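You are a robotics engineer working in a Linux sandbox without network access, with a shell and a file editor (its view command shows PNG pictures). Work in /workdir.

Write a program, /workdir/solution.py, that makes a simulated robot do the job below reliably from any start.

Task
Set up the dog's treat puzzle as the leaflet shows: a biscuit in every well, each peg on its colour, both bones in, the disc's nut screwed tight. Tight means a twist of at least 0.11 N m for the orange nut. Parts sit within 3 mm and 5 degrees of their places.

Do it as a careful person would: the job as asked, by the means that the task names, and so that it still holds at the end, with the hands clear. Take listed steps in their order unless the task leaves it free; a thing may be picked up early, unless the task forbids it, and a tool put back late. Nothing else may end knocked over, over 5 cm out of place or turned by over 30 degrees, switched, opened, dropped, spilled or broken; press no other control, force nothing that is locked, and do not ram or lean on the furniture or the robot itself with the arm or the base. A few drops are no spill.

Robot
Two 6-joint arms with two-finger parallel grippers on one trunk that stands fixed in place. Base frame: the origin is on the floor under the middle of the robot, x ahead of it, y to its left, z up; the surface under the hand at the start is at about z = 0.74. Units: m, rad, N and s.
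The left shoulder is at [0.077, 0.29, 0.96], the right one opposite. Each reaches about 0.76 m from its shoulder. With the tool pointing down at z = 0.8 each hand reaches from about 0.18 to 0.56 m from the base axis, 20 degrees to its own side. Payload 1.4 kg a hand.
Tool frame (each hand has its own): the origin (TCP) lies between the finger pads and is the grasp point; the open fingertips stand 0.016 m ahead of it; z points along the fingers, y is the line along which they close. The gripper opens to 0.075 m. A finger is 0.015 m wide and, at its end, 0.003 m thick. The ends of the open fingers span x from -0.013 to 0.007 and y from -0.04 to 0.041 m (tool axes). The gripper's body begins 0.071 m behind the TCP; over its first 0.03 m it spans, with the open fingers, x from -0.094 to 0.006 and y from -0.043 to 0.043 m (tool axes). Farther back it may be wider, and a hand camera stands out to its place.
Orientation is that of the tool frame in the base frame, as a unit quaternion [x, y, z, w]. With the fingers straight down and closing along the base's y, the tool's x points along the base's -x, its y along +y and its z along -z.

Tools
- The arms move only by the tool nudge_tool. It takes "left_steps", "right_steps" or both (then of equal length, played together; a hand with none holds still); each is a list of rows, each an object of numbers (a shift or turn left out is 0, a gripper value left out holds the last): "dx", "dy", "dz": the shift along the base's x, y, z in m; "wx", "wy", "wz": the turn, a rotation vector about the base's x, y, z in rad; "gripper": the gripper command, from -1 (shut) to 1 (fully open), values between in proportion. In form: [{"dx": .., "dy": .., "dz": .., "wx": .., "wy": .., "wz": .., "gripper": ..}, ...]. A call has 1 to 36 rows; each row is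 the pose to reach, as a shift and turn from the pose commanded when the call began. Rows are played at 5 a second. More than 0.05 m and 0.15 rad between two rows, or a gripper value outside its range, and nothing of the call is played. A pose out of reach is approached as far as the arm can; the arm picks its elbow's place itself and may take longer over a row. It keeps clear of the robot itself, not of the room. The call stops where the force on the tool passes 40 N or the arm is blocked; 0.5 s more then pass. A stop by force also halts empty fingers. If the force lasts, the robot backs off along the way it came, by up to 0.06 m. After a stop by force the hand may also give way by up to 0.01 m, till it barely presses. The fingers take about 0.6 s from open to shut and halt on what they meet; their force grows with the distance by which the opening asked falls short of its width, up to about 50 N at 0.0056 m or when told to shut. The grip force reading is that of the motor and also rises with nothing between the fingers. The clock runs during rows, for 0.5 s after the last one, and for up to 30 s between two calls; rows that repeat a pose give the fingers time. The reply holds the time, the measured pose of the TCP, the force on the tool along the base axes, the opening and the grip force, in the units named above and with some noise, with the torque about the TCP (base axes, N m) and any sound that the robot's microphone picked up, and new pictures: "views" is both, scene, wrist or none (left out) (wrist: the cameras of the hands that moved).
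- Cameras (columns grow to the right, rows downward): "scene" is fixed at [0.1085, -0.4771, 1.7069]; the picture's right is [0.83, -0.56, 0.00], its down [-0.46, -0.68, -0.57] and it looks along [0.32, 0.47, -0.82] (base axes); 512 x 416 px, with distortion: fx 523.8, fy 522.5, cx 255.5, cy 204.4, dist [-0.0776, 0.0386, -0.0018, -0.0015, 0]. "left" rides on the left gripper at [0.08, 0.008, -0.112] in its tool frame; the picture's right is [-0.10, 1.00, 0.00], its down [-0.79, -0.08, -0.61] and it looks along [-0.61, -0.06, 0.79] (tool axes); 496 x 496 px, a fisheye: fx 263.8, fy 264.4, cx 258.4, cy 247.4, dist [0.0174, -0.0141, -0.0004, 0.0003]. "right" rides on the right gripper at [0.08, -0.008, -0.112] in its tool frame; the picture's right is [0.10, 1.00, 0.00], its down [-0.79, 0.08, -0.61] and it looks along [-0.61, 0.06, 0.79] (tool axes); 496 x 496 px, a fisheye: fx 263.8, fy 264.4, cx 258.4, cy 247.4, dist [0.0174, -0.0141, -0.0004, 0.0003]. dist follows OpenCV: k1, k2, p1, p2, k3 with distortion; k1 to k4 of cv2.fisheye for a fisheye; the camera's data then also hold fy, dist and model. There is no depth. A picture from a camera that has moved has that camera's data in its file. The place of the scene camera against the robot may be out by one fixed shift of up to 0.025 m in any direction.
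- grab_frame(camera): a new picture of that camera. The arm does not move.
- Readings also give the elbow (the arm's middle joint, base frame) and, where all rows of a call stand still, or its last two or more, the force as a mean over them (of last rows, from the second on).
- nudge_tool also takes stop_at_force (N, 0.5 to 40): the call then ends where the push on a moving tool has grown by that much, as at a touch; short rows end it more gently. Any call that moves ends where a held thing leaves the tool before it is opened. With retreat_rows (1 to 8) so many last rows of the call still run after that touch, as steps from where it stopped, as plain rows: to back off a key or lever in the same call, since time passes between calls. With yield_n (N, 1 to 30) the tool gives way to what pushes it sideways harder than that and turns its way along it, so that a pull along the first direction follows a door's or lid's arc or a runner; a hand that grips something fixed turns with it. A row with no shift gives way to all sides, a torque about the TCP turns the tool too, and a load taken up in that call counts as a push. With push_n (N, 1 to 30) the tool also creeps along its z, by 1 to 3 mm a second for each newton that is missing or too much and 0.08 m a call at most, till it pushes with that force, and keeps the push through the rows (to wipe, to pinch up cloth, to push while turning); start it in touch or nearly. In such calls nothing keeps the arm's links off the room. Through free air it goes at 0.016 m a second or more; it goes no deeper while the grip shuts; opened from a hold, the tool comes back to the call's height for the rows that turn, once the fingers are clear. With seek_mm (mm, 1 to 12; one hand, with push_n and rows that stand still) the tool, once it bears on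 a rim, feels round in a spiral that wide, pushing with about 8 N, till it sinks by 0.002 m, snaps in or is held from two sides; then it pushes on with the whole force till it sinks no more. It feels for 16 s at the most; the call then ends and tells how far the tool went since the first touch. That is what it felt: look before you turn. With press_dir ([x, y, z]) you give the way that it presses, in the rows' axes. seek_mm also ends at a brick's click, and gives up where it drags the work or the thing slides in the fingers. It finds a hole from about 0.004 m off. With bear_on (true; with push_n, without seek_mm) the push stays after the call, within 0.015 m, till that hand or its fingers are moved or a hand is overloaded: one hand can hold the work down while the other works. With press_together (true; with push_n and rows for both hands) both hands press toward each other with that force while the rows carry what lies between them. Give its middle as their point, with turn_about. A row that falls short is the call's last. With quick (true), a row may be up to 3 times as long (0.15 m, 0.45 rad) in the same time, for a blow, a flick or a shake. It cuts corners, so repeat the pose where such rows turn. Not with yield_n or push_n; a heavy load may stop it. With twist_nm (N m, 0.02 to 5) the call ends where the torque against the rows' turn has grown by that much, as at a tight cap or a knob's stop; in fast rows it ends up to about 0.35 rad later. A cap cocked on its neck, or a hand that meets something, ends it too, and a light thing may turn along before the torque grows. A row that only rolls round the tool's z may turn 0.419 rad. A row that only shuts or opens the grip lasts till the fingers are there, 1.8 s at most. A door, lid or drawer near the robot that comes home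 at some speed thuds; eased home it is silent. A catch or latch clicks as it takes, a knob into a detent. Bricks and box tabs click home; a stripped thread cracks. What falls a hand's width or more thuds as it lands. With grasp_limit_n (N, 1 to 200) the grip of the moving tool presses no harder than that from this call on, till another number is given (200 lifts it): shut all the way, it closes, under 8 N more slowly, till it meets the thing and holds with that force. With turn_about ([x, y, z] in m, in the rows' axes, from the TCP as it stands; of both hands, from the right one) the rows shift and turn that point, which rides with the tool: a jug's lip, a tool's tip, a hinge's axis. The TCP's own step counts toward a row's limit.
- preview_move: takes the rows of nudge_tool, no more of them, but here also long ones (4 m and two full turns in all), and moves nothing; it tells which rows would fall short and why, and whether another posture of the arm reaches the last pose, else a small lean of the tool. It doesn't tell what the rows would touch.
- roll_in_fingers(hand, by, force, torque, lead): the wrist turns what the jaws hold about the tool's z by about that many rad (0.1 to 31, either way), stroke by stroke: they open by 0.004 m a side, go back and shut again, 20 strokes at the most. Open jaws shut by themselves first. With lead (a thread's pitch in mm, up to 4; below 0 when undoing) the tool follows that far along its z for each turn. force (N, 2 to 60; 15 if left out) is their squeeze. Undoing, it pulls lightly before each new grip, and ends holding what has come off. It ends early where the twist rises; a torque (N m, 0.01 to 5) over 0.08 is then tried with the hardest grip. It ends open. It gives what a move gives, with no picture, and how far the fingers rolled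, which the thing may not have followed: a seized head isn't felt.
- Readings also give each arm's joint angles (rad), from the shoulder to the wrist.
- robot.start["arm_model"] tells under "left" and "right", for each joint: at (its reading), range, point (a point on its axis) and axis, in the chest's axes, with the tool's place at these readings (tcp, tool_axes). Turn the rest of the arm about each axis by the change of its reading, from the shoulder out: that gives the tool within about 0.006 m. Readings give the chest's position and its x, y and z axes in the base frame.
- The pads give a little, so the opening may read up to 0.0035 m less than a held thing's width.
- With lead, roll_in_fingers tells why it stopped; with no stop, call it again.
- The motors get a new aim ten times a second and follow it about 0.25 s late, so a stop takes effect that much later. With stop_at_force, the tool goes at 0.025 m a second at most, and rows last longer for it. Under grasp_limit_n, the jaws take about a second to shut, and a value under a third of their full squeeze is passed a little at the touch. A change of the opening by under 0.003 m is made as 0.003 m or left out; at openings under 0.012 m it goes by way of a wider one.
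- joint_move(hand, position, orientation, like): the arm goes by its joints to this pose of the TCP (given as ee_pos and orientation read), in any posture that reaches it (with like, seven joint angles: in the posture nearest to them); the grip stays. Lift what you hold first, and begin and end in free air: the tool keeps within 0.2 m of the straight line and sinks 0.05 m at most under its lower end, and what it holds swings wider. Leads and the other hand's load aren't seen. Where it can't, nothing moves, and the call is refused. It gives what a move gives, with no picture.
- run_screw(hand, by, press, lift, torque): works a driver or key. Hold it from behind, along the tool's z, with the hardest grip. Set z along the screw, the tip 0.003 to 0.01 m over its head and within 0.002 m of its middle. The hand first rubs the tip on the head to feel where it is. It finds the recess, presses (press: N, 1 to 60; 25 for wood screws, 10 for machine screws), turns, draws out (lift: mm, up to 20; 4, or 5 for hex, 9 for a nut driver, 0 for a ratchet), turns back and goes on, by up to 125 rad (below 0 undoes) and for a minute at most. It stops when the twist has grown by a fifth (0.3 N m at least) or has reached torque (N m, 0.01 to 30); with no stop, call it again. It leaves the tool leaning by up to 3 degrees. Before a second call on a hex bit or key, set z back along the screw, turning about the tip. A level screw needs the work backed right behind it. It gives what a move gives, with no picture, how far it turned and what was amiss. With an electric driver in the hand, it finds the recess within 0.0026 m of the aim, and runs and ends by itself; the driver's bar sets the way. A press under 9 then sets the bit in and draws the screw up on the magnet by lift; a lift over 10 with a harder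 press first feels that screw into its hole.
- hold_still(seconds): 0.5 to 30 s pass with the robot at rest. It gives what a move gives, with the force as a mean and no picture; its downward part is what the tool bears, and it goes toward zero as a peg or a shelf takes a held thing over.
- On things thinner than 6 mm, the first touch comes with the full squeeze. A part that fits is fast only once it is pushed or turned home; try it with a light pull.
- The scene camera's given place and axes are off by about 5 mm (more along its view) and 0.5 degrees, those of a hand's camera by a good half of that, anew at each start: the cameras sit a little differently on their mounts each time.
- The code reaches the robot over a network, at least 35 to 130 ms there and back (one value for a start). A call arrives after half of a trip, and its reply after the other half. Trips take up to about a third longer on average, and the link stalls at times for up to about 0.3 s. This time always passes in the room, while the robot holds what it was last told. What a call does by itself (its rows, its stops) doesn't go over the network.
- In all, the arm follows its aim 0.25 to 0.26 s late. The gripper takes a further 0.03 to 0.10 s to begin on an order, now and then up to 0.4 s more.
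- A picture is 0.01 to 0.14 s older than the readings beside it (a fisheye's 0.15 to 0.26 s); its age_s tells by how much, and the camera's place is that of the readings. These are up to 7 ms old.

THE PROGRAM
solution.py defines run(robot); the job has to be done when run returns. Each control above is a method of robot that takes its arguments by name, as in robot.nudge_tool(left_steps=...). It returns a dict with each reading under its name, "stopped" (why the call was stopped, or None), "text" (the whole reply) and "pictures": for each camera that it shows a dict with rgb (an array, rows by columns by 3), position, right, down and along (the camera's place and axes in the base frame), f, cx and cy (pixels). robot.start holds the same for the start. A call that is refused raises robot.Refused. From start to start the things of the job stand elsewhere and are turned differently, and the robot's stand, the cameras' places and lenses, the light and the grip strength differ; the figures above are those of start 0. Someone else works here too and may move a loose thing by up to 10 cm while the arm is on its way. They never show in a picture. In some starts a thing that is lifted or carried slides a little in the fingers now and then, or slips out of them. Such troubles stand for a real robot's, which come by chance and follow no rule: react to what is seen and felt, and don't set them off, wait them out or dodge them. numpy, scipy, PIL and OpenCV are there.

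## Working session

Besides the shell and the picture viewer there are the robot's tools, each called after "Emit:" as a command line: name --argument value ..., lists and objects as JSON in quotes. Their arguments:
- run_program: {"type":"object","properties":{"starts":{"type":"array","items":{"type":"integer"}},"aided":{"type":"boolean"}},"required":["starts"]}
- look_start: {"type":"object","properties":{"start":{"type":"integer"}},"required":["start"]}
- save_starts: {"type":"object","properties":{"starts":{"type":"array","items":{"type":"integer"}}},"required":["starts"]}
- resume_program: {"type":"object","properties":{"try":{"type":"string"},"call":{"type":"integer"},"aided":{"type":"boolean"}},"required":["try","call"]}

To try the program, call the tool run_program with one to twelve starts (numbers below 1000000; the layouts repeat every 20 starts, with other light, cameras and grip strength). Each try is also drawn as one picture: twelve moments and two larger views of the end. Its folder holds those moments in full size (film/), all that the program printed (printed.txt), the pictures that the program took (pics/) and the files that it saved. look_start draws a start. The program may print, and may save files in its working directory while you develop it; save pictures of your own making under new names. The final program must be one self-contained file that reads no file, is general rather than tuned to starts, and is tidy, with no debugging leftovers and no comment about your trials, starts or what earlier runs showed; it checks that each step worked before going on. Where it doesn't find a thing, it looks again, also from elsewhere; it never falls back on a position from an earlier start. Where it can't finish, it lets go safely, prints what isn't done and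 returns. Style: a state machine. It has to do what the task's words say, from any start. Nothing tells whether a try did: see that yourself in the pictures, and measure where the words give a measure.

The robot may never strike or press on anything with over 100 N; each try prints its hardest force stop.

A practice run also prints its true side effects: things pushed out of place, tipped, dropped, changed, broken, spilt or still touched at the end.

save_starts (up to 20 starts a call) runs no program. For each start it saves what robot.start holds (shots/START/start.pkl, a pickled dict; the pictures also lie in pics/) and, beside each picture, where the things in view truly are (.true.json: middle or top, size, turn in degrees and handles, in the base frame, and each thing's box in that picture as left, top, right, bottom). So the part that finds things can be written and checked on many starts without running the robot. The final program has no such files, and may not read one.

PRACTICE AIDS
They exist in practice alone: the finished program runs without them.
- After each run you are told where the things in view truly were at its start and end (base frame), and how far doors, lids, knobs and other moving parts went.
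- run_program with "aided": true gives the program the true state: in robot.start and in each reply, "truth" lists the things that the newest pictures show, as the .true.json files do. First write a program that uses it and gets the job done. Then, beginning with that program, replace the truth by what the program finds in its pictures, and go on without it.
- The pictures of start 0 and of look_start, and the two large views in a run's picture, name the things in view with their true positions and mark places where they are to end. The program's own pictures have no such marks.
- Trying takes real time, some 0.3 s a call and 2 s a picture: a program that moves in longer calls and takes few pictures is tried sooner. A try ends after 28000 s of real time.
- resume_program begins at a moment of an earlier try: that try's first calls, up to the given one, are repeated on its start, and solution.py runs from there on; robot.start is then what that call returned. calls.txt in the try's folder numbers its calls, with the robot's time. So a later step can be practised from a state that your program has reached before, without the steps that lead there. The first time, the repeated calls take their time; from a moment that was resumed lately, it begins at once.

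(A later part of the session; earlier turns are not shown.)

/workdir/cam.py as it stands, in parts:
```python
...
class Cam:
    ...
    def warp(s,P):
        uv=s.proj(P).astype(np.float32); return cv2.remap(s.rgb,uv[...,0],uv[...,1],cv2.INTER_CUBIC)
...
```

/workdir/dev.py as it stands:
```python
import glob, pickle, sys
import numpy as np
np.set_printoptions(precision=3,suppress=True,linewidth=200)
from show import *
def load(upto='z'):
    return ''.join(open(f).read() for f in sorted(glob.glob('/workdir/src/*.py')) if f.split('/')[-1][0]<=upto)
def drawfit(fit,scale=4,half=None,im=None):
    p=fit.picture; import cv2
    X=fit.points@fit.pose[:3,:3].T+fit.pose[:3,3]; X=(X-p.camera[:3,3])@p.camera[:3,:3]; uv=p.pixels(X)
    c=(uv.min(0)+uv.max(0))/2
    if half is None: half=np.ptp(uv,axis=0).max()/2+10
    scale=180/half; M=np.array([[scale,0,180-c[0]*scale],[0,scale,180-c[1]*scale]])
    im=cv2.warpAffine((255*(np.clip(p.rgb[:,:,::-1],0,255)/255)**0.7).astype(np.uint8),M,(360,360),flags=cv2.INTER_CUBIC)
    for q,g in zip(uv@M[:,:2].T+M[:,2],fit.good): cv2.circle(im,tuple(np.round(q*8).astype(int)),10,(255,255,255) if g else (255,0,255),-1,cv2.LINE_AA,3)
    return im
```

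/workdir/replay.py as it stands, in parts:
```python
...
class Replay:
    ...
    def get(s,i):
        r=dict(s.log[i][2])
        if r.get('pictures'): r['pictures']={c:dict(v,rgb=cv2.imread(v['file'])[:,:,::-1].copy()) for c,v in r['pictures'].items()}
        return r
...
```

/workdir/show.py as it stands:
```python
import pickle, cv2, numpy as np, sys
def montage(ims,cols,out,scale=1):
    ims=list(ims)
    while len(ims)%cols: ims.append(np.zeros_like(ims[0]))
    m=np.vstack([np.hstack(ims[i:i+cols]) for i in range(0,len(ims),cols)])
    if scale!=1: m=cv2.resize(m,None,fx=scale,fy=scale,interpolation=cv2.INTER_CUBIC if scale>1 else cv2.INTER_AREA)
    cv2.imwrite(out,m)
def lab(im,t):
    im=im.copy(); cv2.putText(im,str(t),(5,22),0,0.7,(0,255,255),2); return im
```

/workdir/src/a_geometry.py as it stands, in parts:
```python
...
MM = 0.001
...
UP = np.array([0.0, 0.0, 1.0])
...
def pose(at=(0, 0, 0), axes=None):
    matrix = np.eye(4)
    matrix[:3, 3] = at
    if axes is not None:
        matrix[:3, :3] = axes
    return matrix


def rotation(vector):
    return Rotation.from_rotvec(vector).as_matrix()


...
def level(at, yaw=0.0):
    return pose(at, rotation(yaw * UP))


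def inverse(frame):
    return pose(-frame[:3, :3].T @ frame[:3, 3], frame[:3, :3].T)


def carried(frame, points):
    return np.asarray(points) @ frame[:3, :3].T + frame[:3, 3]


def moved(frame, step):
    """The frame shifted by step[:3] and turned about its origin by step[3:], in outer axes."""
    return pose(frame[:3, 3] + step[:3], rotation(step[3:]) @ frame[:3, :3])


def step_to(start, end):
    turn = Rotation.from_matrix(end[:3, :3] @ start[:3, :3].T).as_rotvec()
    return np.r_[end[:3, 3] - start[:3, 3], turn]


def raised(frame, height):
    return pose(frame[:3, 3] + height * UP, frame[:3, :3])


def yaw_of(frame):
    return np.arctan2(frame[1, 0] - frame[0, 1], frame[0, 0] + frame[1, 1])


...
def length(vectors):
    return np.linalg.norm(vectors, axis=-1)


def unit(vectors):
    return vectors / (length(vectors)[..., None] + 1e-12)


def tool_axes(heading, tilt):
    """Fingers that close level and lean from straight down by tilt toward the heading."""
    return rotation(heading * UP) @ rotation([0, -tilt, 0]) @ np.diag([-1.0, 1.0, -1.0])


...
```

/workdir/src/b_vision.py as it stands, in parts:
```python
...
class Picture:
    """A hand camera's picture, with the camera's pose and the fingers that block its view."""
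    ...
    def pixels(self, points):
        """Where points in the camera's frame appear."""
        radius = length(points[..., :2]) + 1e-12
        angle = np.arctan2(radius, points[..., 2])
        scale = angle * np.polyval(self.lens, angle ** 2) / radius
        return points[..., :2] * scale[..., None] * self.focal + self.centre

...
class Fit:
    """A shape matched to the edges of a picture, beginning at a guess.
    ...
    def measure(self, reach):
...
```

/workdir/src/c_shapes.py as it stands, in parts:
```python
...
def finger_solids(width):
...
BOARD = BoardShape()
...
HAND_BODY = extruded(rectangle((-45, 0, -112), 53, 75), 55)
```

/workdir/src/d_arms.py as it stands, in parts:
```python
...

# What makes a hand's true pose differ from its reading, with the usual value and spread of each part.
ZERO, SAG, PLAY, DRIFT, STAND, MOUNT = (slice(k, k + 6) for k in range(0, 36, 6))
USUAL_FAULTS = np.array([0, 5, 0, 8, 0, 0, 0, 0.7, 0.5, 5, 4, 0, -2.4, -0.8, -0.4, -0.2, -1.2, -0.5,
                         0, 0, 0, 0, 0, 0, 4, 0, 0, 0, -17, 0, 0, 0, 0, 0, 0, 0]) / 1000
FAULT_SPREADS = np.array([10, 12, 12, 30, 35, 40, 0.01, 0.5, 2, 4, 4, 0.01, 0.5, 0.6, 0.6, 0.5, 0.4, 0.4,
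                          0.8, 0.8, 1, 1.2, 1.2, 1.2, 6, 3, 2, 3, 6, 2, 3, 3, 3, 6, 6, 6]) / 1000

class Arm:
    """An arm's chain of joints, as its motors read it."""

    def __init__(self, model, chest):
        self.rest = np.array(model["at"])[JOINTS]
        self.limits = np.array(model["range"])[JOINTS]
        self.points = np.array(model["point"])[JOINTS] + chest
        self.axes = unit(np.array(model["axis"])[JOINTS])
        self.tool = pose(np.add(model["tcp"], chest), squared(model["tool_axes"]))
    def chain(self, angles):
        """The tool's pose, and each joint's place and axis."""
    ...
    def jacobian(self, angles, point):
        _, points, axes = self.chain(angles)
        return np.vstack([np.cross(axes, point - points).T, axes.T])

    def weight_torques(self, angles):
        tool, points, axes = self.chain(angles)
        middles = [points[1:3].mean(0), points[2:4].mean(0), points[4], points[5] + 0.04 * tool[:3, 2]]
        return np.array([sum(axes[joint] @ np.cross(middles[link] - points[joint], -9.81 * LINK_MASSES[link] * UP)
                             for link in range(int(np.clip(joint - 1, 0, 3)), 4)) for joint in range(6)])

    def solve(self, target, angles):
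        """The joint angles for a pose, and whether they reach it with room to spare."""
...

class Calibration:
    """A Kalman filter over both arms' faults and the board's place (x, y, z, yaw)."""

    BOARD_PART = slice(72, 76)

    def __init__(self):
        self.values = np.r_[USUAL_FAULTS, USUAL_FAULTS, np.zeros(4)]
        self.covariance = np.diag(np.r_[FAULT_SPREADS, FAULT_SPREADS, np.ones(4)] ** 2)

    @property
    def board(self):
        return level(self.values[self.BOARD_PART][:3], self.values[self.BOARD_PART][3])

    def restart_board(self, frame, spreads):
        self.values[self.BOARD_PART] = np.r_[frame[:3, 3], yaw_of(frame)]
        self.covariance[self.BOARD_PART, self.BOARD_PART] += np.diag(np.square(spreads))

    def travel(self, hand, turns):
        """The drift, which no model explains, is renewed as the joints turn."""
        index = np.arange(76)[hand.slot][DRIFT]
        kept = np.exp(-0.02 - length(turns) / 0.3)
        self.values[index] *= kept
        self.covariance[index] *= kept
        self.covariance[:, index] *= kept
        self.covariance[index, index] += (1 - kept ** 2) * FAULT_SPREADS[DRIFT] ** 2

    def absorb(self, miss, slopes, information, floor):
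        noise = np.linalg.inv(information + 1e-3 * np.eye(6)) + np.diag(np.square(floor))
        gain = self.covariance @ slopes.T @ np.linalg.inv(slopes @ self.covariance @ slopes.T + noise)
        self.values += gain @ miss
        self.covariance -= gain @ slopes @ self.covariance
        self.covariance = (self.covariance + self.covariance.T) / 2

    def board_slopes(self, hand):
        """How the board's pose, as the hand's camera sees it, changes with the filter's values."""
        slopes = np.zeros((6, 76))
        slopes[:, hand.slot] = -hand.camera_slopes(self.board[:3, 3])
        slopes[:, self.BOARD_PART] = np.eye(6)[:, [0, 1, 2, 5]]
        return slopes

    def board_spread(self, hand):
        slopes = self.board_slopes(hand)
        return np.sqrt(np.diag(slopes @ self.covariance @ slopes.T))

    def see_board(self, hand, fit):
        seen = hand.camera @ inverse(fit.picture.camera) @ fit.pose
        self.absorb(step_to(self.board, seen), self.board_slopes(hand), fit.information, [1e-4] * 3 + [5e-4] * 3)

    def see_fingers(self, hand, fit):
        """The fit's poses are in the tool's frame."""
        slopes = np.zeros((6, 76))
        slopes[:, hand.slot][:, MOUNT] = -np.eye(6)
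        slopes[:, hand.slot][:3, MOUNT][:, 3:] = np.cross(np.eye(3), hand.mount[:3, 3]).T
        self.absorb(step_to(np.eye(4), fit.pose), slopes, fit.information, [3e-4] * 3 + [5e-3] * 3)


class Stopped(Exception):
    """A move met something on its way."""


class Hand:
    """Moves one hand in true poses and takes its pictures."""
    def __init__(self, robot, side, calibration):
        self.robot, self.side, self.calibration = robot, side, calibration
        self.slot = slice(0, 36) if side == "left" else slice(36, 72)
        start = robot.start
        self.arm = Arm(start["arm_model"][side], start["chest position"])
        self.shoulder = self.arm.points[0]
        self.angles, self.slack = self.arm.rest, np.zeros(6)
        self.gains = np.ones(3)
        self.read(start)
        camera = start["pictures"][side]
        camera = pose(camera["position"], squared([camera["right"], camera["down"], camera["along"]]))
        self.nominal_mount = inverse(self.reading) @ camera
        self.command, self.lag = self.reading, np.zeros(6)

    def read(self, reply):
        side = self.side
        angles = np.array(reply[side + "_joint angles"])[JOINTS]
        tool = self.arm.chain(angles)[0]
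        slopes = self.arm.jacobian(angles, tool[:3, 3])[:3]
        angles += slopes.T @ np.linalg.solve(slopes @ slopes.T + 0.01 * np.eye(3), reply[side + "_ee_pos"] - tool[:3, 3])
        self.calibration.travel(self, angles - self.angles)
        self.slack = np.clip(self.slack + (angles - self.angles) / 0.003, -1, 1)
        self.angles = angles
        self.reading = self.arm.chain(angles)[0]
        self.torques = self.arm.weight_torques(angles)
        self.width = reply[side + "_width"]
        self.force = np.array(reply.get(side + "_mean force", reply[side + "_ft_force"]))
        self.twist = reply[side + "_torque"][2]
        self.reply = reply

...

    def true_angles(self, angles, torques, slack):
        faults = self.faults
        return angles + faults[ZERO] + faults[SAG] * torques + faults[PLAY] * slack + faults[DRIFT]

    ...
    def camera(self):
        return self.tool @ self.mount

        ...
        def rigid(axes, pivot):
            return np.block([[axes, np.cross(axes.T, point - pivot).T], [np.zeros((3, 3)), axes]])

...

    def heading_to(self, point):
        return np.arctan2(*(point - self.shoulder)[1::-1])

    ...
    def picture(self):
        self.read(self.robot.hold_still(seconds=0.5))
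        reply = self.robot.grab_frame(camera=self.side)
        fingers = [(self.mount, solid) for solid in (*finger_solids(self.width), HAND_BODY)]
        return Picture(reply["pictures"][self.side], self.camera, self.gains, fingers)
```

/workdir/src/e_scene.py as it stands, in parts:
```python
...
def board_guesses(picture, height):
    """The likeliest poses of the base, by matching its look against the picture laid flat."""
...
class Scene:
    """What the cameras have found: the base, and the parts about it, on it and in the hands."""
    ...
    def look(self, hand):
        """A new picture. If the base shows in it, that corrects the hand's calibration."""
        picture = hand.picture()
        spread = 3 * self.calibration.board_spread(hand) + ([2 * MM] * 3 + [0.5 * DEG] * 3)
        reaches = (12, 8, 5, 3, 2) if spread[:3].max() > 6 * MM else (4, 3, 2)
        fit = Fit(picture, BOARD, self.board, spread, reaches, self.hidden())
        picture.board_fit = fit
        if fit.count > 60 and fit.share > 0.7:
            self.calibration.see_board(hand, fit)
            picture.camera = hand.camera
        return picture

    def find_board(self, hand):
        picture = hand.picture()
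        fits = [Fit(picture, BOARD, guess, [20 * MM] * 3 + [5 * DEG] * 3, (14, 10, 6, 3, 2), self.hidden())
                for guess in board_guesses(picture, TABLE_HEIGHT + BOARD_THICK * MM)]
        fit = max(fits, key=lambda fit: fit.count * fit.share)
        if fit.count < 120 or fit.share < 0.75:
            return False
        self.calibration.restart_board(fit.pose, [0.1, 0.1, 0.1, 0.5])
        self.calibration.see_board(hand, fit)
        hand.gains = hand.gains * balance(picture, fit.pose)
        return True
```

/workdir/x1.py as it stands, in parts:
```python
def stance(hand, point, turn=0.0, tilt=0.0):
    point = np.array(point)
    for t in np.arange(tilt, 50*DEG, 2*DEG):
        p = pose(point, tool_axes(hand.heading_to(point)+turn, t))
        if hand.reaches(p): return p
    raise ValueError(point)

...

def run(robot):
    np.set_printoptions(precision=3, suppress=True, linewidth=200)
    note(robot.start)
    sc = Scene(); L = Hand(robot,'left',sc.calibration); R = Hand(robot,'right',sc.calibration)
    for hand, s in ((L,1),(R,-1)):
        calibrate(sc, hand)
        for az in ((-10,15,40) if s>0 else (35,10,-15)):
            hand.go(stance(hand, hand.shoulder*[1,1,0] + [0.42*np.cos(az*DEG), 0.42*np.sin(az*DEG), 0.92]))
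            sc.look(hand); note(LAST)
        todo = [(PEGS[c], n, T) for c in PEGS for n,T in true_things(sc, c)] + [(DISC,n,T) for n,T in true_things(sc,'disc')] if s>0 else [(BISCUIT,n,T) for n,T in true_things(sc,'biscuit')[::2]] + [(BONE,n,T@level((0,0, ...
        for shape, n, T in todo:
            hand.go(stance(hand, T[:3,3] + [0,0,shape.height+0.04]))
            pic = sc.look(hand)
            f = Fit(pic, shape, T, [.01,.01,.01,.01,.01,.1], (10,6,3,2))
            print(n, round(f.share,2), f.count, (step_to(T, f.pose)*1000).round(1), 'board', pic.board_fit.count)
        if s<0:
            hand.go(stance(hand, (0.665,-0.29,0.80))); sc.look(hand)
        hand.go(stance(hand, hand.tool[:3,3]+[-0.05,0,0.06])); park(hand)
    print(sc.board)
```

```bash
cd /workdir && cat > t8.py <<'EOF'
from dev import *
from replay import *
exec(load('e'))
import itertools
run,side='009_start15','left'
R=Replay(run); cal=Calibration(); h=Hand(R,side,cal)
obs=[o for o in pickle.load(open(f'tmp/obs_{run}.pkl','rb'))[2] if o[0]==side]
B=level((0.53,0.085,0.778)); rows=[]
for _,a,t,s,seen,info,c in obs:
    T=B@inverse(seen)@inverse(h.nominal_mount); rd=h.arm.chain(a)[0]
    e=step_to(rd,T); J=h.arm.jacobian(a,rd[:3,3]); d=np.array([0,0,0,0.128,0.025,-0.023])
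    pred=step_to(rd,h.arm.chain(a+d)[0])
    Z=rotation(a[0]*UP)
    rows.append(np.r_[a[0],rd[:3,3]*1000,a[2],np.degrees(np.arccos(-rd[2,2])),(e[:3])*1000,pred[:3]*1000,Z@(e[3:]-pred[3:])*1000])
rows=np.array(rows); rows=rows[np.argsort(rows[:,0])]
np.set_printoptions(precision=1); print(rows[::2])
e=rows[:,6:9]; p=rows[:,9:12]
# shared factor
A=np.c_[p.ravel(),np.tile(np.eye(3),(len(e),1))]; x=np.linalg.lstsq(A,e.ravel(),rcond=None)[0]; print(x,(e.ravel()-A@x).reshape(-1,3).std(0))
for k in range(3):
    A=np.c_[p,rows[:,1:4]-rows[:,1:4].mean(0),np.ones(len(e))]; x=np.linalg.lstsq(A,e[:,k],rcond=None)[0]; print(np.round(x*100),(e[:,k]-A@x).std())
EOF
python3 t8.py
```

```text
[[   0.   520.2  253.   917.4    1.3   23.3   -2.4   -1.6   -9.4  -30.2    6.2   -4.    15.6   -0.6   -0.8]
 [   0.1  406.5  245.6  904.3    1.6    2.6   -0.3    1.    -0.4  -30.4    7.9    5.3   12.3   -3.7   -3.3]
 [   0.2  503.2  240.1  969.5    1.7   38.2    0.8    2.4  -17.3  -26.8   10.8  -11.5   12.5    3.1   -1.7]
 [   0.3  516.6  199.6  923.3    1.2   19.7   -1.7    5.1   -8.2  -28.6   12.7   -2.4   13.5    1.5   -3.2]
 [   0.3  485.1  144.7  893.5    1.1    9.9   -2.     8.1   -6.2  -28.7   13.7    1.    16.     5.2   -3.7]
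 [   0.3  503.   124.2  995.     1.5   40.9    2.9    5.3  -21.7  -24.5   13.3  -13.9   17.9    4.5    1.3]
 [   0.4  525.1  100.2  990.9    1.    31.5   -0.6    7.4  -16.8  -25.6   14.9   -8.6   18.3    4.    -0.1]
 [   0.4  521.4  125.5  940.3    1.7   39.2    3.3    6.4  -21.6  -23.3   14.3  -14.4   15.9    4.9   -0. ]
 [   0.4  481.4  114.6  959.8    0.9   14.2   -1.3   10.3   -8.5  -27.1   16.6   -0.5   18.9    5.3   -2.1]
 [   0.5  479.   111.   965.8    0.9   15.5   -0.1   11.6   -9.1  -25.6   18.4    0.2   15.6    6.2   -3.5]
 [   0.5  421.4  116.7  912.4    1.9   28.4    4.8   12.   -16.7  -23.8   17.2   -9.3   15.     4.2    2.2]
 [   0.5  424.8  104.5  949.3    1.     4.7    4.    12.2   -3.3  -24.8   19.     5.1   18.8   -0.2   -2.9]
 [   0.5  532.8   47.2  924.7    0.7   21.5   -2.    18.4  -15.1  -23.5   19.6   -4.5   15.4    7.1    2.8]
 [   0.6  438.7   76.6 1005.2    1.2   22.     6.1   14.2  -13.   -22.4   20.7   -5.    14.5    6.6    2.6]
 [   0.7  341.7   39.9  916.9    1.9   27.6    8.9   16.5  -15.6  -20.6   22.4   -6.9   18.1   10.4   -1.2]
 [   0.7  422.3   -4.2  927.3    1.4   27.4    8.7   19.8  -16.4  -20.2   24.1   -6.9   17.    12.1    1.8]
 [   0.7  422.2  -52.6  982.5    0.7   21.8    4.9   23.4  -19.6  -20.    24.1   -5.5   21.    11.1    2.5]
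 [   0.7  398.3   21.2  956.5    1.8   37.3    9.4   18.   -22.9  -18.9   22.6  -14.    17.6   11.7    4.6]]
[ 1.1 30.1 -7.6 -7.5] [1.8 1.8 1.8]
[  73.   -1.  -11.   -4.    0.    0. 2010.] 1.0193923977820583
[  -8.   87.    7.    1.   -3.   -2. -505.] 1.1293365702030103
[  -39.    26.    83.    -1.     2.    -1. -2299.] 0.6915762863940503
```

```bash
cd /workdir && cat > t9.py <<'EOF'
from dev import *
from replay import *
exec(load('e'))
side='left'; R=Replay('009_start15'); cal=Calibration(); h=Hand(R,side,cal)
obs=[o for run in ('008_start15','009_start15') for o in pickle.load(open(f'tmp/obs_{run}.pkl','rb'))[2] if o[0]==side]
cal.values[:6]=[0.002,0.004,-0.026,0.159,0.024,-0.024]; cal.values[72:]=[0.506,0.09,0.792,0]
M=[];S=[];X={}
for _,a,t,s,seen,info,c in obs:
    h.angles,h.torques,h.slack=a,t,s
    W=np.linalg.cholesky(np.linalg.inv(np.linalg.inv(info)+np.diag(np.square([4e-4]*3+[1.5e-3]*3)))).T
    M.append(W@step_to(cal.board,h.camera@seen)); S.append(W@cal.board_slopes(h)[:,np.r_[0:18,24:36,72:76]])
    T,P,A=h.arm.chain(a); b=cal.board[:3,3]; J=h.arm.jacobian(a,b)
    def add(n,v): X.setdefault(n,[]).append(W@v)
    sh=lambda v:np.r_[v,0,0,0]; rot=lambda w,p:np.r_[np.cross(w,b-p),w]
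    rad=np.cross(A[1],UP)
    add('radial',sh(rad)); add('side',sh(A[1])); add('upper',sh(unit(P[2]-P[1]))); add('fore',sh(unit(P[3]-P[2]))); add('wrist',sh(unit(P[4]-P[3]))); add('pitch',rot(A[1],T[:3,3])); add('armroll',rot(rad,T[:3,3])); add('scale',sh(b-h.camera[:3,3]))
    for k in range(6):
        add(f'gain{k}',J[:,k]*a[k]); add(f'sin{k}',J[:,k]*np.sin(2*a[k])); add(f'play{k}',J[:,k]*s[k])
    for k in range(3):
        for j in range(3): add(f'aff{k}{j}',sh(np.eye(3)[k]*T[j,3]))
M=np.concatenate(M); S=np.vstack(S); X={k:np.concatenate(v) for k,v in X.items()}
sp=np.r_[[.02,.05,.05,.1,.1,.1],FAULT_SPREADS[6:18],FAULT_SPREADS[24:],1,1,1,1]
def cost(names):
    A=np.c_[S,np.array([X[n] for n in names]).reshape(len(names),len(M)).T]; p=np.diag(1/np.r_[sp,[0.1]*len(names)])
    x=np.linalg.lstsq(np.vstack([A,p]),np.r_[M,np.zeros(len(p))],rcond=None)[0]
    return ((M-A@x)**2).sum()+((p@x)**2).sum(),x[len(sp):]
ch=[]; print(len(M),cost([]))
for it in range(5):
    r=sorted((round(cost(ch+[n])[0]),n) for n in X if n not in ch); print(r[:7]); ch.append(r[0][1]); print(ch,cost(ch)[1])
for c in (['radial','pitch'],['radial','upper','fore','wrist','pitch'],['aff00','aff11'],['aff00','aff11','aff22'],['scale','pitch']): print(c,cost(c))
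EOF
python3 t9.py
```

```text
276 (np.float64(1728.2693115692286), array([], dtype=float64))
[(920, 'scale'), (1084, 'upper'), (1143, 'aff02'), (1151, 'radial'), (1207, 'pitch'), (1230, 'wrist'), (1291, 'aff11')]
['scale'] [-0.025]
[(689, 'sin2'), (710, 'sin1'), (811, 'aff02'), (857, 'pitch'), (873, 'wrist'), (883, 'aff22'), (883, 'fore')]
['scale', 'sin2'] [-0.032  0.009]
[(548, 'gain3'), (552, 'gain2'), (614, 'aff02'), (620, 'upper'), (625, 'fore'), (648, 'sin1'), (650, 'aff20')]
['scale', 'sin2', 'gain3'] [-0.037  0.016 -0.028]
[(493, 'sin3'), (501, 'upper'), (503, 'fore'), (504, 'aff20'), (511, 'aff02'), (517, 'aff00'), (523, 'gain2')]
['scale', 'sin2', 'gain3', 'sin3'] [-0.038  0.018 -0.035 -0.01 ]
[(453, 'gain2'), (453, 'upper'), (454, 'fore'), (457, 'aff20'), (467, 'radial'), (468, 'aff00'), (469, 'aff02')]
['scale', 'sin2', 'gain3', 'sin3', 'gain2'] [-0.032  0.022 -0.022 -0.011  0.017]
['radial', 'pitch'] (np.float64(1027.2585939591022), array([0.01 , 0.026]))
['radial', 'upper', 'fore', 'wrist', 'pitch'] (np.float64(813.1830523187962), array([0.004, 0.006, 0.002, 0.003, 0.009]))
['aff00', 'aff11'] (np.float64(923.124657889836), array([0.028, 0.026]))
['aff00', 'aff11', 'aff22'] (np.float64(861.2057593822434), array([0.028, 0.027, 0.015]))
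['scale', 'pitch'] (np.float64(857.2380767282629), array([-0.02 ,  0.019]))
```

```bash
cd /workdir && cat > t10.py <<'EOF'
from dev import *
from replay import *
exec(load('e'))
import json
from scipy.optimize import least_squares
for s in (0,5,15):
    st=pickle.load(open(f'shots/{s}/start.pkl','rb')); print(s,[t['size'] for t in json.load(open(f'shots/{s}/pics/000_scene.true.json'))['things'] if 'base' in t['name']],{k:st['pictures']['left'][k] for k in('f','fy','cx','cy','dist')})
for run in ('008_start15','008_start5'):
  R=Replay(run); sc=Scene(); H={s:Hand(R,s,sc.calibration) for s in('left','right')}; k=0
  for i in range(1,len(R.log)):
    n,kw,_=R.log[i]; r=R.get(i)
    if n!='grab_frame':
        if n=='nudge_tool': h=H['left' if 'left_steps' in kw else 'right']
        h.read(r); continue
    k+=1
    if k not in (2,5,8,17,20,23): continue
    p=Picture(r['pictures'][h.side],h.camera,1.0,[(h.mount,solid) for solid in (*finger_solids(h.width),HAND_BODY)])
    f=max([Fit(p,BOARD,g,[.02,.02,.02,.1,.1,.1],(24,18,14,10,6,3,2)) for g in board_guesses(p,0.778)[:2]],key=lambda f:f.count)
    pts,nr,tg,st=f.measure(2); f0=p.focal.copy(); c0=p.centre.copy(); P0=f.pose
    def res(v):
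        p.focal=f0*(1+v[6]); p.centre=c0+v[7:9]*100
        return (np.sum((p.pixels(carried(inverse(p.camera)@moved(P0,v[:6]),pts))-tg)*nr,1)+v[9]*100)[st]
    o=least_squares(res,np.zeros(10),loss='cauchy',f_scale=0.3)
    print(run,h.side,f.count,'df %',(o.x[6]*100).round(2),'dc',(o.x[7:9]*100).round(2),'rms',np.median(abs(res(np.zeros(10)))).round(3),np.median(abs(o.fun)).round(3),'shift',o.x[:3]*1000)
EOF
python3 t10.py
```

```text
0 [[0.3, 0.22, 0.078]] {'f': 263.8, 'fy': 264.4, 'cx': 258.4, 'cy': 247.4, 'dist': array([ 0.017, -0.014, -0.   ,  0.   ])}
5 [[0.3, 0.22, 0.078]] {'f': 263.8, 'fy': 264.4, 'cx': 258.4, 'cy': 247.4, 'dist': array([ 0.017, -0.014, -0.   ,  0.   ])}
15 [[0.3, 0.22, 0.078]] {'f': 263.8, 'fy': 264.4, 'cx': 258.4, 'cy': 247.4, 'dist': array([ 0.017, -0.014, -0.   ,  0.   ])}
008_start15 left 747 df % -0.33 dc [-1.63 -2.19] rms 0.15 0.132 shift [1.43  0.955 2.086]
008_start15 left 733 df % 0.02 dc [-1.1  -1.02] rms 0.123 0.114 shift [1.188 0.69  0.887]
008_start15 left 781 df % 0.03 dc [ 1.84 -2.08] rms 0.235 0.194 shift [ 0.274 -1.788  1.065]
008_start15 right 693 df % 0.06 dc [ 4.76 -0.37] rms 0.147 0.141 shift [ 3.592 -3.104  0.179]
008_start15 right 631 df % -0.41 dc [ 3.19 -2.45] rms 0.182 0.158 shift [ 1.974 -2.323  3.041]
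008_start15 right 817 df % -0.14 dc [ 5.63 -0.28] rms 0.18 0.157 shift [ 3.097 -3.387  0.459]
008_start5 left 769 df % -0.15 dc [-1.45 -0.83] rms 0.212 0.131 shift [0.901 1.033 0.923]
008_start5 left 700 df % 0.29 dc [-1.44 -0.39] rms 0.2 0.13 shift [1.512 0.874 0.095]
008_start5 left 856 df % -0.23 dc [-0.24 -1.46] rms 0.187 0.156 shift [ 0.271 -0.087  1.134]
008_start5 right 699 df % 0.03 dc [ 5.07 -0.41] rms 0.133 0.129 shift [ 3.76  -3.346  0.272]
```

```bash
cd /workdir && cat > t11.py <<'EOF'
from dev import *
from replay import *
exec(load('e'))
from scipy.optimize import least_squares
def study(runs,side,name):
  R=Replay(runs[0]); cal=Calibration(); h=Hand(R,side,cal)
  obs=[o for run in runs for o in pickle.load(open(f'tmp/obs_{run}.pkl','rb'))[2] if o[0]==side]
  rd=[h.arm.chain(o[1])[0] for o in obs]
  sp=FAULT_SPREADS.copy(); sp[DRIFT]=1e-6; sp[:6]=[.02,.05,.05,.1,.1,.1]
  prior=np.r_[USUAL_FAULTS,0.534,0.085,0.778,0,np.zeros(3)]; sp=np.r_[sp,.03,.03,.03,.01,[0.03]*3]
  free=np.r_[0:6,7:11,12:18,27:43]; memo={}
  def misses(v):
      cal.values[h.slot]=v[:36]; cal.values[72:]=v[36:40]; out=[]; e=v[40:]
      key=e.tobytes()
      if key not in memo:
          A=[h.arm.solve(moved(r,np.r_[e,0,0,0]),o[1])[0] for r,o in zip(rd,obs)]; memo[key]=A,[h.arm.weight_torques(a) for a in A]
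      for (_,a,t,s,seen,info,c),a2,t2 in zip(obs,*memo[key]):
          h.angles,h.torques,h.slack=a2,t2,s
          out.append(step_to(cal.board,h.camera@seen))
      return np.array(out)
  W=[np.linalg.cholesky(np.linalg.inv(np.linalg.inv(o[5])+np.diag(np.square([4e-4]*3+[1.5e-3]*3)))).T for o in obs]
  def full(u): v=prior.copy(); v[free]+=u*sp[free]; return v
  def res(u): return np.r_[np.concatenate([w@m for w,m in zip(W,misses(full(u)))]),u]
  def jac(u):
      r=res(u); return np.array([(res(u+0.01*d)-r)/0.01 for d in np.eye(len(u))]).T
  o=least_squares(res,np.zeros(len(free)),jac,max_nfev=15); v=full(o.x)
  print(runs,side,'cost',round(2*o.cost),len(obs)*6,'c',(v[40:]*1000).round(1),v[36:40], 'rms',(misses(v)*1000).std(0))
  print((v[:36]*1000).round(1).reshape(6,6)[[0,1,2,4,5]].tolist())
if sys.argv[1]=='a': study(['008_start15','009_start15'],'left','')
else: study(['008_start5'],'left',''); study(['008_start15'],'right','')
EOF
python3 t11.py a > tmp/a & python3 t11.py b > tmp/b; wait; cat tmp/a tmp/b
```

```text
['008_start15', '009_start15'] left cost 903 276 c [ 21.6  -9.3 -10.9] [ 0.527  0.082  0.78  -0.001] rms [1.294 0.79  0.641 2.191 1.951 1.285]
[[0.2, 17.0, -26.4, 154.2, 26.2, -25.0], [0.0, 1.0, -0.5, 6.5, 6.4, 0.0], [-2.6, -0.6, 0.2, -0.0, -1.0, -0.4], [4.0, 0.0, 0.0, 3.3, -25.8, 0.0], [-0.3, 0.0, 0.1, -2.1, -3.5, 0.0]]
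['008_start5'] left cost 189 72 c [-17.5  -4.  -93.5] [0.493 0.078 0.688 0.   ] rms [1.055 0.451 0.487 2.854 2.583 1.241]
[[-4.8, 3.3, -3.2, 90.7, -11.5, 41.3], [0.0, 1.4, 1.4, 9.0, 6.2, 0.0], [-2.3, -0.4, -1.6, -0.7, -0.9, -0.1], [4.0, 0.0, 0.0, -3.1, -11.6, 0.0], [-2.5, -1.8, 1.0, -7.8, -5.2, 0.6]]
['008_start15'] right cost 45 78 c [ 1.4 -9.6 -6.9] [0.536 0.074 0.773 0.   ] rms [0.438 0.47  0.439 1.081 2.312 2.948]
[[1.7, 1.0, 13.0, -15.5, 9.4, -10.3], [0.0, 0.6, -0.4, 5.6, 6.5, 0.0], [-2.5, -0.6, -0.5, -0.2, -1.0, -0.3], [4.0, 0.0, 0.0, -2.2, -16.1, 0.0], [-0.5, 1.7, 0.3, 4.0, -1.1, -0.9]]
```

```bash
cd /workdir && python3 - <<'EOF'
s=open('src/d_arms.py').read()
a=s.index('# What makes a hand'); b=s.index('class Arm:')
s=s[:a]+'''# What makes a hand's true pose differ from its reading, with the usual value and spread of each part:
# joint zeros, sag under the links' weight, play, the arm's stand, the camera's mount, and the warp that is left.
ZERO, SAG, PLAY, STAND, MOUNT = (slice(k, k + 6) for k in range(0, 30, 6))
WARP, DRIFT = slice(30, 40), slice(34, 40)
USUAL_FAULTS = np.array([0, 5, 0, 8, 0, 0, 0, 0.7, 0, 5, 5, 0, -2.4, -0.6, -0.4, -0.2, -1.1, -0.4,
                         4, 0, 0, 0, -17, 0] + [0] * 16) / 1000
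FAULT_SPREADS = np.array([10, 20, 20, 70, 40, 40, 0.01, 0.5, 1, 3, 3, 0.01, 0.5, 0.5, 0.6, 0.5, 0.4, 0.4,
                          5, 5, 5, 3, 6, 2, 3, 3, 3, 6, 6, 6, 12, 12, 8, 12, 1.5, 1.2, 1.2, 2.5, 2.5, 2]) / 1000
FAULTS = len(USUAL_FAULTS)


'''+s[b:]
a=s.index('class Calibration:'); b=s.index('class Stopped')
s=s[:a]+'''class Calibration:
    """A Kalman filter over both arms' faults and the board's place (x, y, z, yaw)."""

    SIZE = 2 * FAULTS + 4
    BOARD_PART = slice(2 * FAULTS, SIZE)

    def __init__(self):
        self.values = np.r_[USUAL_FAULTS, USUAL_FAULTS, np.zeros(4)]
        self.covariance = np.diag(np.r_[FAULT_SPREADS, FAULT_SPREADS, np.ones(4)] ** 2)

    @property
    def board(self):
        return level(self.values[self.BOARD_PART][:3], self.values[self.BOARD_PART][3])

    def restart_board(self, frame):
        self.values[self.BOARD_PART] = np.r_[frame[:3, 3], yaw_of(frame)]
        self.covariance[self.BOARD_PART, self.BOARD_PART] += np.diag([0.01, 0.01, 1e-6, 0.25])

    def travel(self, hand, turns):
        """The drift, which no model explains, is renewed as the joints turn."""
        index = np.arange(self.SIZE)[hand.slot][DRIFT]
        kept = np.exp(-0.005 - length(turns) / 1.0)
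        self.values[index] *= kept
        self.covariance[index] *= kept
        self.covariance[:, index] *= kept
        self.covariance[index, index] += (1 - kept ** 2) * FAULT_SPREADS[DRIFT] ** 2

    def absorb(self, measure, information, floor):
        """measure() gives a pose's miss under the present values, and its slopes."""
        noise = np.linalg.inv(information + 1e-3 * np.eye(6)) + np.diag(np.square(floor))
        before = self.values.copy()
        for _ in range(3):
            miss, slopes = measure()
            gain = self.covariance @ slopes.T @ np.linalg.inv(slopes @ self.covariance @ slopes.T + noise)
            self.values = before + gain @ (miss + slopes @ (self.values - before))
        self.covariance -= gain @ slopes @ self.covariance
        self.covariance = (self.covariance + self.covariance.T) / 2

    def board_slopes(self, hand):
        """How the board's pose, as the hand's camera sees it, changes with the filter's values."""
        slopes = np.zeros((6, self.SIZE))
        slopes[:, hand.slot] = -hand.camera_slopes(self.board[:3, 3])
        slopes[:, self.BOARD_PART] = np.eye(6)[:, [0, 1, 2, 5]]
        return slopes

    def board_spread(self, hand):
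        slopes = self.board_slopes(hand)
        return np.sqrt(np.diag(slopes @ self.covariance @ slopes.T))

    def see_board(self, hand, fit):
        seen = inverse(fit.picture.camera) @ fit.pose
        self.absorb(lambda: (step_to(self.board, hand.camera @ seen), self.board_slopes(hand)),
                    fit.information, [2e-4] * 3 + [1e-3] * 3)

    def see_fingers(self, hand, fit):
        """The fit's poses are in the tool's frame."""
        seen = inverse(fit.picture.camera) @ fit.pose
        slopes = np.zeros((6, self.SIZE))
        slopes[:, hand.slot][:, MOUNT] = -rigid(np.eye(3), -hand.mount[:3, 3])
        self.absorb(lambda: (step_to(np.eye(4), hand.mount @ seen), slopes), fit.information, [2e-4] * 3 + [8e-3] * 3)


'''+s[b:]
s=s.replace("slice(0, 36) if side == \"left\" else slice(36, 72)","slice(0, FAULTS) if side == \"left\" else slice(FAULTS, 2 * FAULTS)")
s=s.replace("        self.angles, self.slack = self.arm.rest, np.zeros(6)\n","""        self.home = self.shoulder + [0.36, 0, -0.06]
        home_angles = self.arm.solve(pose(self.home, tool_axes(0, 0)), self.arm.rest)[0]
        self.home_slopes = np.vstack([self.arm.jacobian(home_angles, self.home)[:3], np.zeros((3, 6))])
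        self.angles, self.slack = self.arm.rest, np.zeros(6)
""")
s=s.replace("        self.torques = self.arm.weight_torques(angles)\n","")
a=s.index('    def true_angles'); b=s.index('    def heading_to')
s=s[:a]+'''    def true_angles(self, angles):
        faults = self.faults
        return angles + faults[ZERO] + faults[SAG] * self.arm.weight_torques(angles) + faults[PLAY] * self.slack

    def warps(self, point):
        """The shifts and turns of a tool at this point that go with each part of the warp."""
        heading = self.heading_to(point)
        stretch = np.vstack([np.diag(point - self.home), np.zeros((3, 3))])
        return np.c_[stretch, [0, 0, 0, -np.sin(heading), np.cos(heading), 0], np.eye(6)]

    def true_pose(self, angles):
        """The joints' zeros turn the tool everywhere, but at its home they don't shift it."""
        faults = self.faults
        stand = moved(pose(self.shoulder), faults[STAND] - self.home_slopes @ faults[ZERO]) @ pose(-self.shoulder)
        tool = stand @ self.arm.chain(self.true_angles(angles))[0]
        return moved(tool, self.warps(tool[:3, 3]) @ faults[WARP])

    @property
    def tool(self):
        return self.true_pose(self.angles)

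    @property
    def mount(self):
        return moved(self.nominal_mount, self.faults[MOUNT])

    @property
    def camera(self):
        return self.tool @ self.mount

    def camera_slopes(self, point):
        """How a point that rides with the camera shifts and turns with each fault."""
        tool, angles = self.tool, self.true_angles(self.angles)
        lever = point - tool[:3, 3]
        joints = self.arm.jacobian(angles, self.arm.chain(angles)[0][:3, 3] + lever)
        return np.hstack([joints - self.home_slopes, joints * self.arm.weight_torques(self.angles), joints * self.slack,
                          rigid(np.eye(3), point - self.shoulder), rigid(tool[:3, :3], point - self.camera[:3, 3]),
                          rigid(np.eye(3), lever) @ self.warps(tool[:3, 3])])

    def angles_for(self, target):
        """The readings at which the tool truly has this pose, and whether it is in easy reach."""
        angles, aim = self.angles, moved(target, step_to(self.tool, self.reading))
        for _ in range(3):
            angles, reached = self.arm.solve(aim, angles)
            aim = moved(self.arm.chain(angles)[0], step_to(self.true_pose(angles), target))
        return angles, reached

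    def reaches(self, target):
        return self.angles_for(target)[1]

'''+s[b:]
open('src/d_arms.py','w').write(s)
s=open('src/a_geometry.py').read()
s=s.replace('''def raised(frame''','''def rigid(axes, lever):
    """How a point at the lever's end shifts and turns with shifts along and turns about the axes."""
    return np.block([[axes, np.cross(axes.T, lever).T], [np.zeros((3, 3)), axes]])


def raised(frame''')
open('src/a_geometry.py','w').write(s)
s=open('src/e_scene.py').read()
s=s.replace("restart_board(fit.pose, [0.1, 0.1, 0.1, 0.5])","restart_board(fit.pose)")
s=s.replace("reaches = (12, 8, 5, 3, 2) if spread[:3].max() > 6 * MM else (4, 3, 2)","reaches = (16, 12, 8, 5, 3, 2) if spread[:3].max() > 5 * MM else (6, 4, 2)")
open('src/e_scene.py','w').write(s)
EOF
cat > t12.py <<'EOF'
from dev import *
from replay import *
exec(load('e')); s=open('x1.py').read(); exec(s[:s.index('def run(')])
import time
for run in sys.argv[1:]:
  R=Replay(run); sc=Scene(); H={s:Hand(R,s,sc.calibration) for s in('left','right')}; n={'left':0,'right':0}
  while R.i+2<len(R.log):
    name,kw,_=R.log[R.i+1]
    if name=='nudge_tool':
        h=H['left' if 'left_steps' in kw else 'right']; h.read(R.nudge_tool()); continue
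    n[h.side]+=1
    if n[h.side]==1: print(h.side,sc.find_board(h),sc.board[:3,3]); continue
    b=sc.board; pic=sc.look(h); f=pic.board_fit
    if f.count>60 and n[h.side]<25: print('  view',round(f.share,2),f.count,'innov',(step_to(b,f.pose)*1000).round(1),'after',(step_to(sc.board,h.camera@inverse(f.picture.camera)@f.pose)*1000).round(1)[:0])
    if n[h.side] in (2,8): see_fingers(sc,h,pic)
  print((sc.calibration.values*1000).round(1)[:80].reshape(2,40)[:,np.r_[0:6,18:34]],sc.board[:3,3])
  t=time.time(); T=stance(h,(0.53,0.0,0.8)); print(time.time()-t,step_to(h.true_pose(h.angles_for(T)[0]),T)*1000)
EOF
python3 t12.py 008_start15
```

```text
left True [0.536 0.087 0.783]
  view 0.93 748 innov [ 1.9 -1.5 -0.6 -5.9 -4.2  3.3] after []
  fingers 0.87 156 [ 0.654 -0.398 -0.452  7.63  -3.787  1.525]
  view 0.97 380 innov [ 0.9  1.7 -0.7  0.8 -2.6  1.9] after []
  view 0.96 799 innov [ 8.3 -6.5  2.6 -2.2 -2.1  0.2] after []
  view 0.97 734 innov [ 0.1  0.   1.7 -1.3 -0.5  0.9] after []
  view 0.79 426 innov [-3.3  2.   5.  -2.9 -2.4 -1.5] after []
  view 0.96 684 innov [ 2.6 -1.  -2.   0.7  2.2  1.1] after []
  view 0.89 775 innov [-4.6  1.4 -1.1 -0.6  4.   0. ] after []
  fingers 0.95 174 [-0.011  0.087  0.355  4.658  1.461  0.675]
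  view 0.96 595 innov [-0.8  0.5 -0.1 -1.7  2.6 -0.7] after []
  view 0.98 318 innov [-0.2 -0.5  0.7 -5.   1.2 -1.5] after []
  view 0.94 329 innov [-0.7 -0.  -2.1 -1.   3.2 -1.9] after []
  view 0.89 114 innov [-1.2  0.7  1.5 -6.   7.3 -9.7] after []
  view 0.96 240 innov [-0.9  0.4  1.6 -2.8  4.  -5.7] after []
right True [0.535 0.084 0.78 ]
  view 0.96 704 innov [-0.1  0.3 -0.   1.5  1.4  0.2] after []
  fingers 0.87 160 [ 0.219 -0.597 -1.601 -5.944  1.125 -1.338]
  view 0.97 349 innov [ 0.6 -0.5 -0.5 -0.9  0.2 -0.6] after []
  view 0.83 706 innov [ 0.2  0.2  0.6  3.2 -1.8 -0.6] after []
  view 0.97 637 innov [ 0.1 -0.2 -0.4  0.4  1.6  1. ] after []
  view 0.79 382 innov [ 0.5  1.1  0.1  0.1 -3.1 -0.9] after []
  view 0.95 620 innov [-1.  -0.   0.   0.6  3.4  1.9] after []
  view 0.95 828 innov [0.  0.3 0.1 0.1 1.6 1.3] after []
  fingers 0.95 174 [-0.012 -0.031  0.168 -1.749  1.269 -0.876]
  view 1.0 225 innov [ 0.1 -0.9  0.2 -0.7 -0.3 -2.9] after []
  view 0.82 277 innov [-2.1 -0.7  1.  -0.1  5.3  2.3] after []
  view 0.79 128 innov [ 0.5  0.5 -0.4  1.4 -5.3 -0.8] after []
  view 0.96 106 innov [-1.6 -0.5  0.7 -0.8  2.7  7.1] after []
  view 0.87 184 innov [-0.  -1.  -0.1 -1.2  0.9  1.8] after []
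  view 0.93 129 innov [-0.3 -0.6  0.8  2.8  5.5  6.2] after []
[[  0.1  29.3 -36.2 146.1  27.6 -21.5   4.    0.    0.8   5.4 -14.7   0.   -1.2   0.1   0.   -3.   -0.7  -1.2 -22.  -18.8  -7.4  -7.2]
 [  0.1   7.7   3.6 -13.5  10.5 -10.    4.   -0.   -0.8  -1.4 -15.6  -0.   -0.    0.9   1.9   3.9  -1.3  -0.3   1.3  -3.   -0.8  -0.6]] [0.535 0.084 0.78 ]
0.11397242546081543 [-0.    -0.001 -0.    -0.     0.     0.001]
```

```bash
cd /workdir && cat > t8.py <<'EOF'
from dev import *
from replay import *
exec(load('e'))
side='left'; R=Replay('009_start15'); cal=Calibration(); h=Hand(R,side,cal)
obs=[o for run in ('008_start15','009_start15') for o in pickle.load(open(f'tmp/obs_{run}.pkl','rb'))[2] if o[0]==side]
St=moved(pose(h.shoulder),np.array([0.004,0,0,0,-0.017,0]))@pose(-h.shoulder)
B=inverse(St)@level((0.534,0.085,0.778)); rows=[]
for _,a,t,s,seen,info,c in obs:
    T=B@inverse(seen)@inverse(h.nominal_mount); rd,P,A=h.arm.chain(a)
    e=step_to(rd,T); Z=rotation(a[0]*UP)
    a2=a+USUAL_FAULTS[SAG]*t+USUAL_FAULTS[PLAY]*s; e=step_to(h.arm.chain(a2)[0],T)
    rows.append(np.r_[a[0]*100,a[2]*100,Z@(rd[:3,3]-h.shoulder)*1000,np.degrees(np.arccos(-rd[2,2])),a[4]*100,a[5]*100,Z@e[:3]*1000,Z@e[3:]*1000,s[1:4]])
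rows=np.array(rows); rows=rows[np.argsort(rows[:,1])]
np.set_printoptions(precision=0); print('q0 elb r t z tilt q4 q5 | er et ez | wr wt wz | slack'); print(rows)
EOF
python3 t8.py
```

```text
q0 elb r t z tilt q4 q5 | er et ez | wr wt wz | slack
[[  72.   67.  505.  -28.   63.   22.  153.   49.  -10.   20.  -22.   41.  139.  -14.    1.   -1.    1.]
 [  58.   68.  543.   -9.  -42.   19.  170.   78.  -16.   16.  -18.   37.  142.  -17.    1.   -1.    1.]
 [  74.   72.  488.  -15.  -30.   10.  151.   12.  -11.   22.  -12.   37.  130.  -21.    1.   -1.    1.]
 [  53.   72.  536.   23.    6.   21.  154.  -69.  -10.   14.  -18.   38.  136.  -15.    1.   -1.    1.]
 [  59.   72.  498.   -9.   19.   17.  157.   19.  -10.   16.  -16.   37.  140.  -18.   -1.    1.    1.]
 [  33.   81.  497.    3.  -59.   11.  151.  -31.   -9.    8.  -10.   37.  133.  -22.    1.   -1.    1.]
 [  37.   88.  523.   -3.   76.   28.  130. -129.   -2.    7.  -22.   40.  130.  -12.    1.   -1.    1.]
 [  11.   88.  504.  -29.  -15.   20.  142.    8.   -6.    2.  -14.   43.  131.  -17.    1.   -1.    1.]
 [  46.   89.  459.   17.   47.   16.  166.   -6.   -4.   12.  -12.   38.  139.  -20.   -1.   -1.    1.]
 [  54.   90.  512.    7.   33.   25.  162.    5.   -5.   14.  -18.   41.  139.  -14.    1.   -1.    1.]
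 [  39.   91.  460.  -12.   41.   14.  156.   25.   -4.    8.  -12.   42.  138.  -23.    1.   -1.    1.]
 [  46.   93.  443.  -15.  -35.    5.  150.    7.   -4.   13.   -6.   34.  134.  -25.    1.   -1.    1.]
 [  36.   95.  506.  -22.   72.   32.  127.  -70.   -1.    8.  -20.   42.  127.  -10.   -1.   -1.   -1.]
 [  49.  100.  416.   -1.   31.    5.  157.    0.   -1.   14.   -7.   36.  132.  -21.    1.   -1.    1.]
 [ -24.  101.  444.   -5.   -6.    8.  154.    0.   -6.   -9.   -7.   40.  129.  -21.    1.   -1.    1.]
 [  49.  101.  414.   -1.   30.    5.  157.    1.   -1.   14.   -7.   35.  133.  -25.    1.   -1.    1.]
 [  22.  102.  443.   -7.   -3.    8.  153.    2.   -2.    5.   -8.   38.  132.  -22.    1.   -1.    1.]
 [   9.  102.  469.  -15.    0.   16.  147.   -2.   -3.    1.  -11.   41.  133.  -17.    1.   -1.    1.]
 [  68.  105.  493.  -21.   25.   22.  158.   52.   -5.   20.  -18.   39.  141.  -16.    1.   -1.    1.]
 [  65.  108.  490.    9.   44.   26.  175.   49.   -5.   18.  -18.   37.  145.  -13.    1.   -1.    1.]
 [  29.  115.  452.  -28.  -26.   10.  153.   52.   -3.    8.  -10.   39.  139.  -22.    1.    1.   -1.]
 [  38.  118.  473.  -22.   57.   24.  162.   74.   -2.   10.  -19.   43.  142.  -14.   -1.    1.   -1.]
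 [  44.  119.  476.   -6.  -32.   17.  154.    0.   -4.   12.  -13.   38.  138.  -18.    1.    1.   -1.]
 [  58.  121.  439.   22.   86.   22.  152.  -74.   -1.   15.  -16.   37.  136.  -15.   -1.   -1.    1.]
 [  25.  121.  467.   18.    4.   20.  164.  -16.   -2.    6.  -13.   41.  136.  -16.    1.   -1.    1.]
 [  29.  123.  445.   22.  -51.    7.  153.  -70.   -2.    6.   -7.   36.  135.  -24.    1.    1.    1.]
 [   4.  129.  462.  -29.   -2.   23.  136.  -14.   -1.   -1.  -14.   44.  129.  -14.    1.    1.   -1.]
 [  53.  130.  505.  -10.   61.   35.  168.   70.   -1.   14.  -24.   42.  143.   -7.    1.   -1.   -1.]
 [  34.  132.  428.  -35.  -36.    7.  154.   75.   -3.   10.   -9.   36.  138.  -24.    1.   -1.    1.]
 [  53.  136.  513.   -9.  -62.   28.  152.    2.   -4.   15.  -19.   41.  135.  -11.   -1.    1.   -1.]
 [  46.  140.  473.  -41.   80.   37.  141.   33.    2.   12.  -25.   45.  135.   -5.   -1.    1.   -1.]
 [  71.  140.  473.    6.    8.   27.  173.   48.   -5.   20.  -19.   39.  144.  -13.   -1.    1.   -1.]
 [  27.  143.  400.   -0.   -9.   11.  152.  -21.   -0.    6.   -9.   37.  133.  -21.    1.   -1.    1.]
 [  -6.  146.  415.   -6.  -84.    8.  154.    2.   -3.   -3.   -5.   38.  131.  -20.   -1.    1.   -1.]
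 [  24.  147.  447.  -27.   55.   30.  149.   34.    1.    5.  -19.   46.  137.  -10.    1.   -1.    1.]
 [  31.  149.  476.  -30.   76.   41.  137.   -8.    3.    7.  -25.   45.  131.   -2.   -1.    1.   -1.]
 [   9.  158.  350.  -23.  -15.    3.  155.   46.    0.    2.   -4.   36.  133.  -25.    1.   -1.    1.]
 [  72.  162.  426.    2.   10.   26.  175.   71.   -5.   20.  -18.   38.  147.  -12.   -1.    1.   -1.]
 [  29.  163.  480.  -19.   11.   37.  125.  -93.    2.    6.  -23.   43.  127.   -6.   -1.    1.   -1.]
 [  37.  166.  493.    7.   21.   39.  140.  -96.    2.    8.  -25.   42.  132.   -4.   -1.    1.   -1.]
 [  21.  170.  446.   32.   50.   38.  169.  -28.    2.    4.  -21.   44.  138.   -5.   -1.    1.   -1.]
 [  47.  182.  359.    4.   23.   22.  143.  -67.    0.   12.  -15.   37.  133.  -17.    1.   -1.    1.]
 [  72.  183.  438.   14.   37.   37.  190.  133.   -3.   19.  -26.   40.  149.   -5.    1.   -1.    1.]
 [  66.  187.  382.  -33.   -2.   28.  138.    2.   -2.   19.  -18.   38.  137.  -13.   -1.    1.   -1.]
 [  47.  191.  405.    0.   -7.   28.  133. -122.   -0.   11.  -20.   37.  131.  -14.   -1.    1.   -1.]
 [  71.  194.  387.   13.    3.   31.  182.   72.   -4.   20.  -19.   36.  150.  -10.   -1.    1.    1.]]
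```

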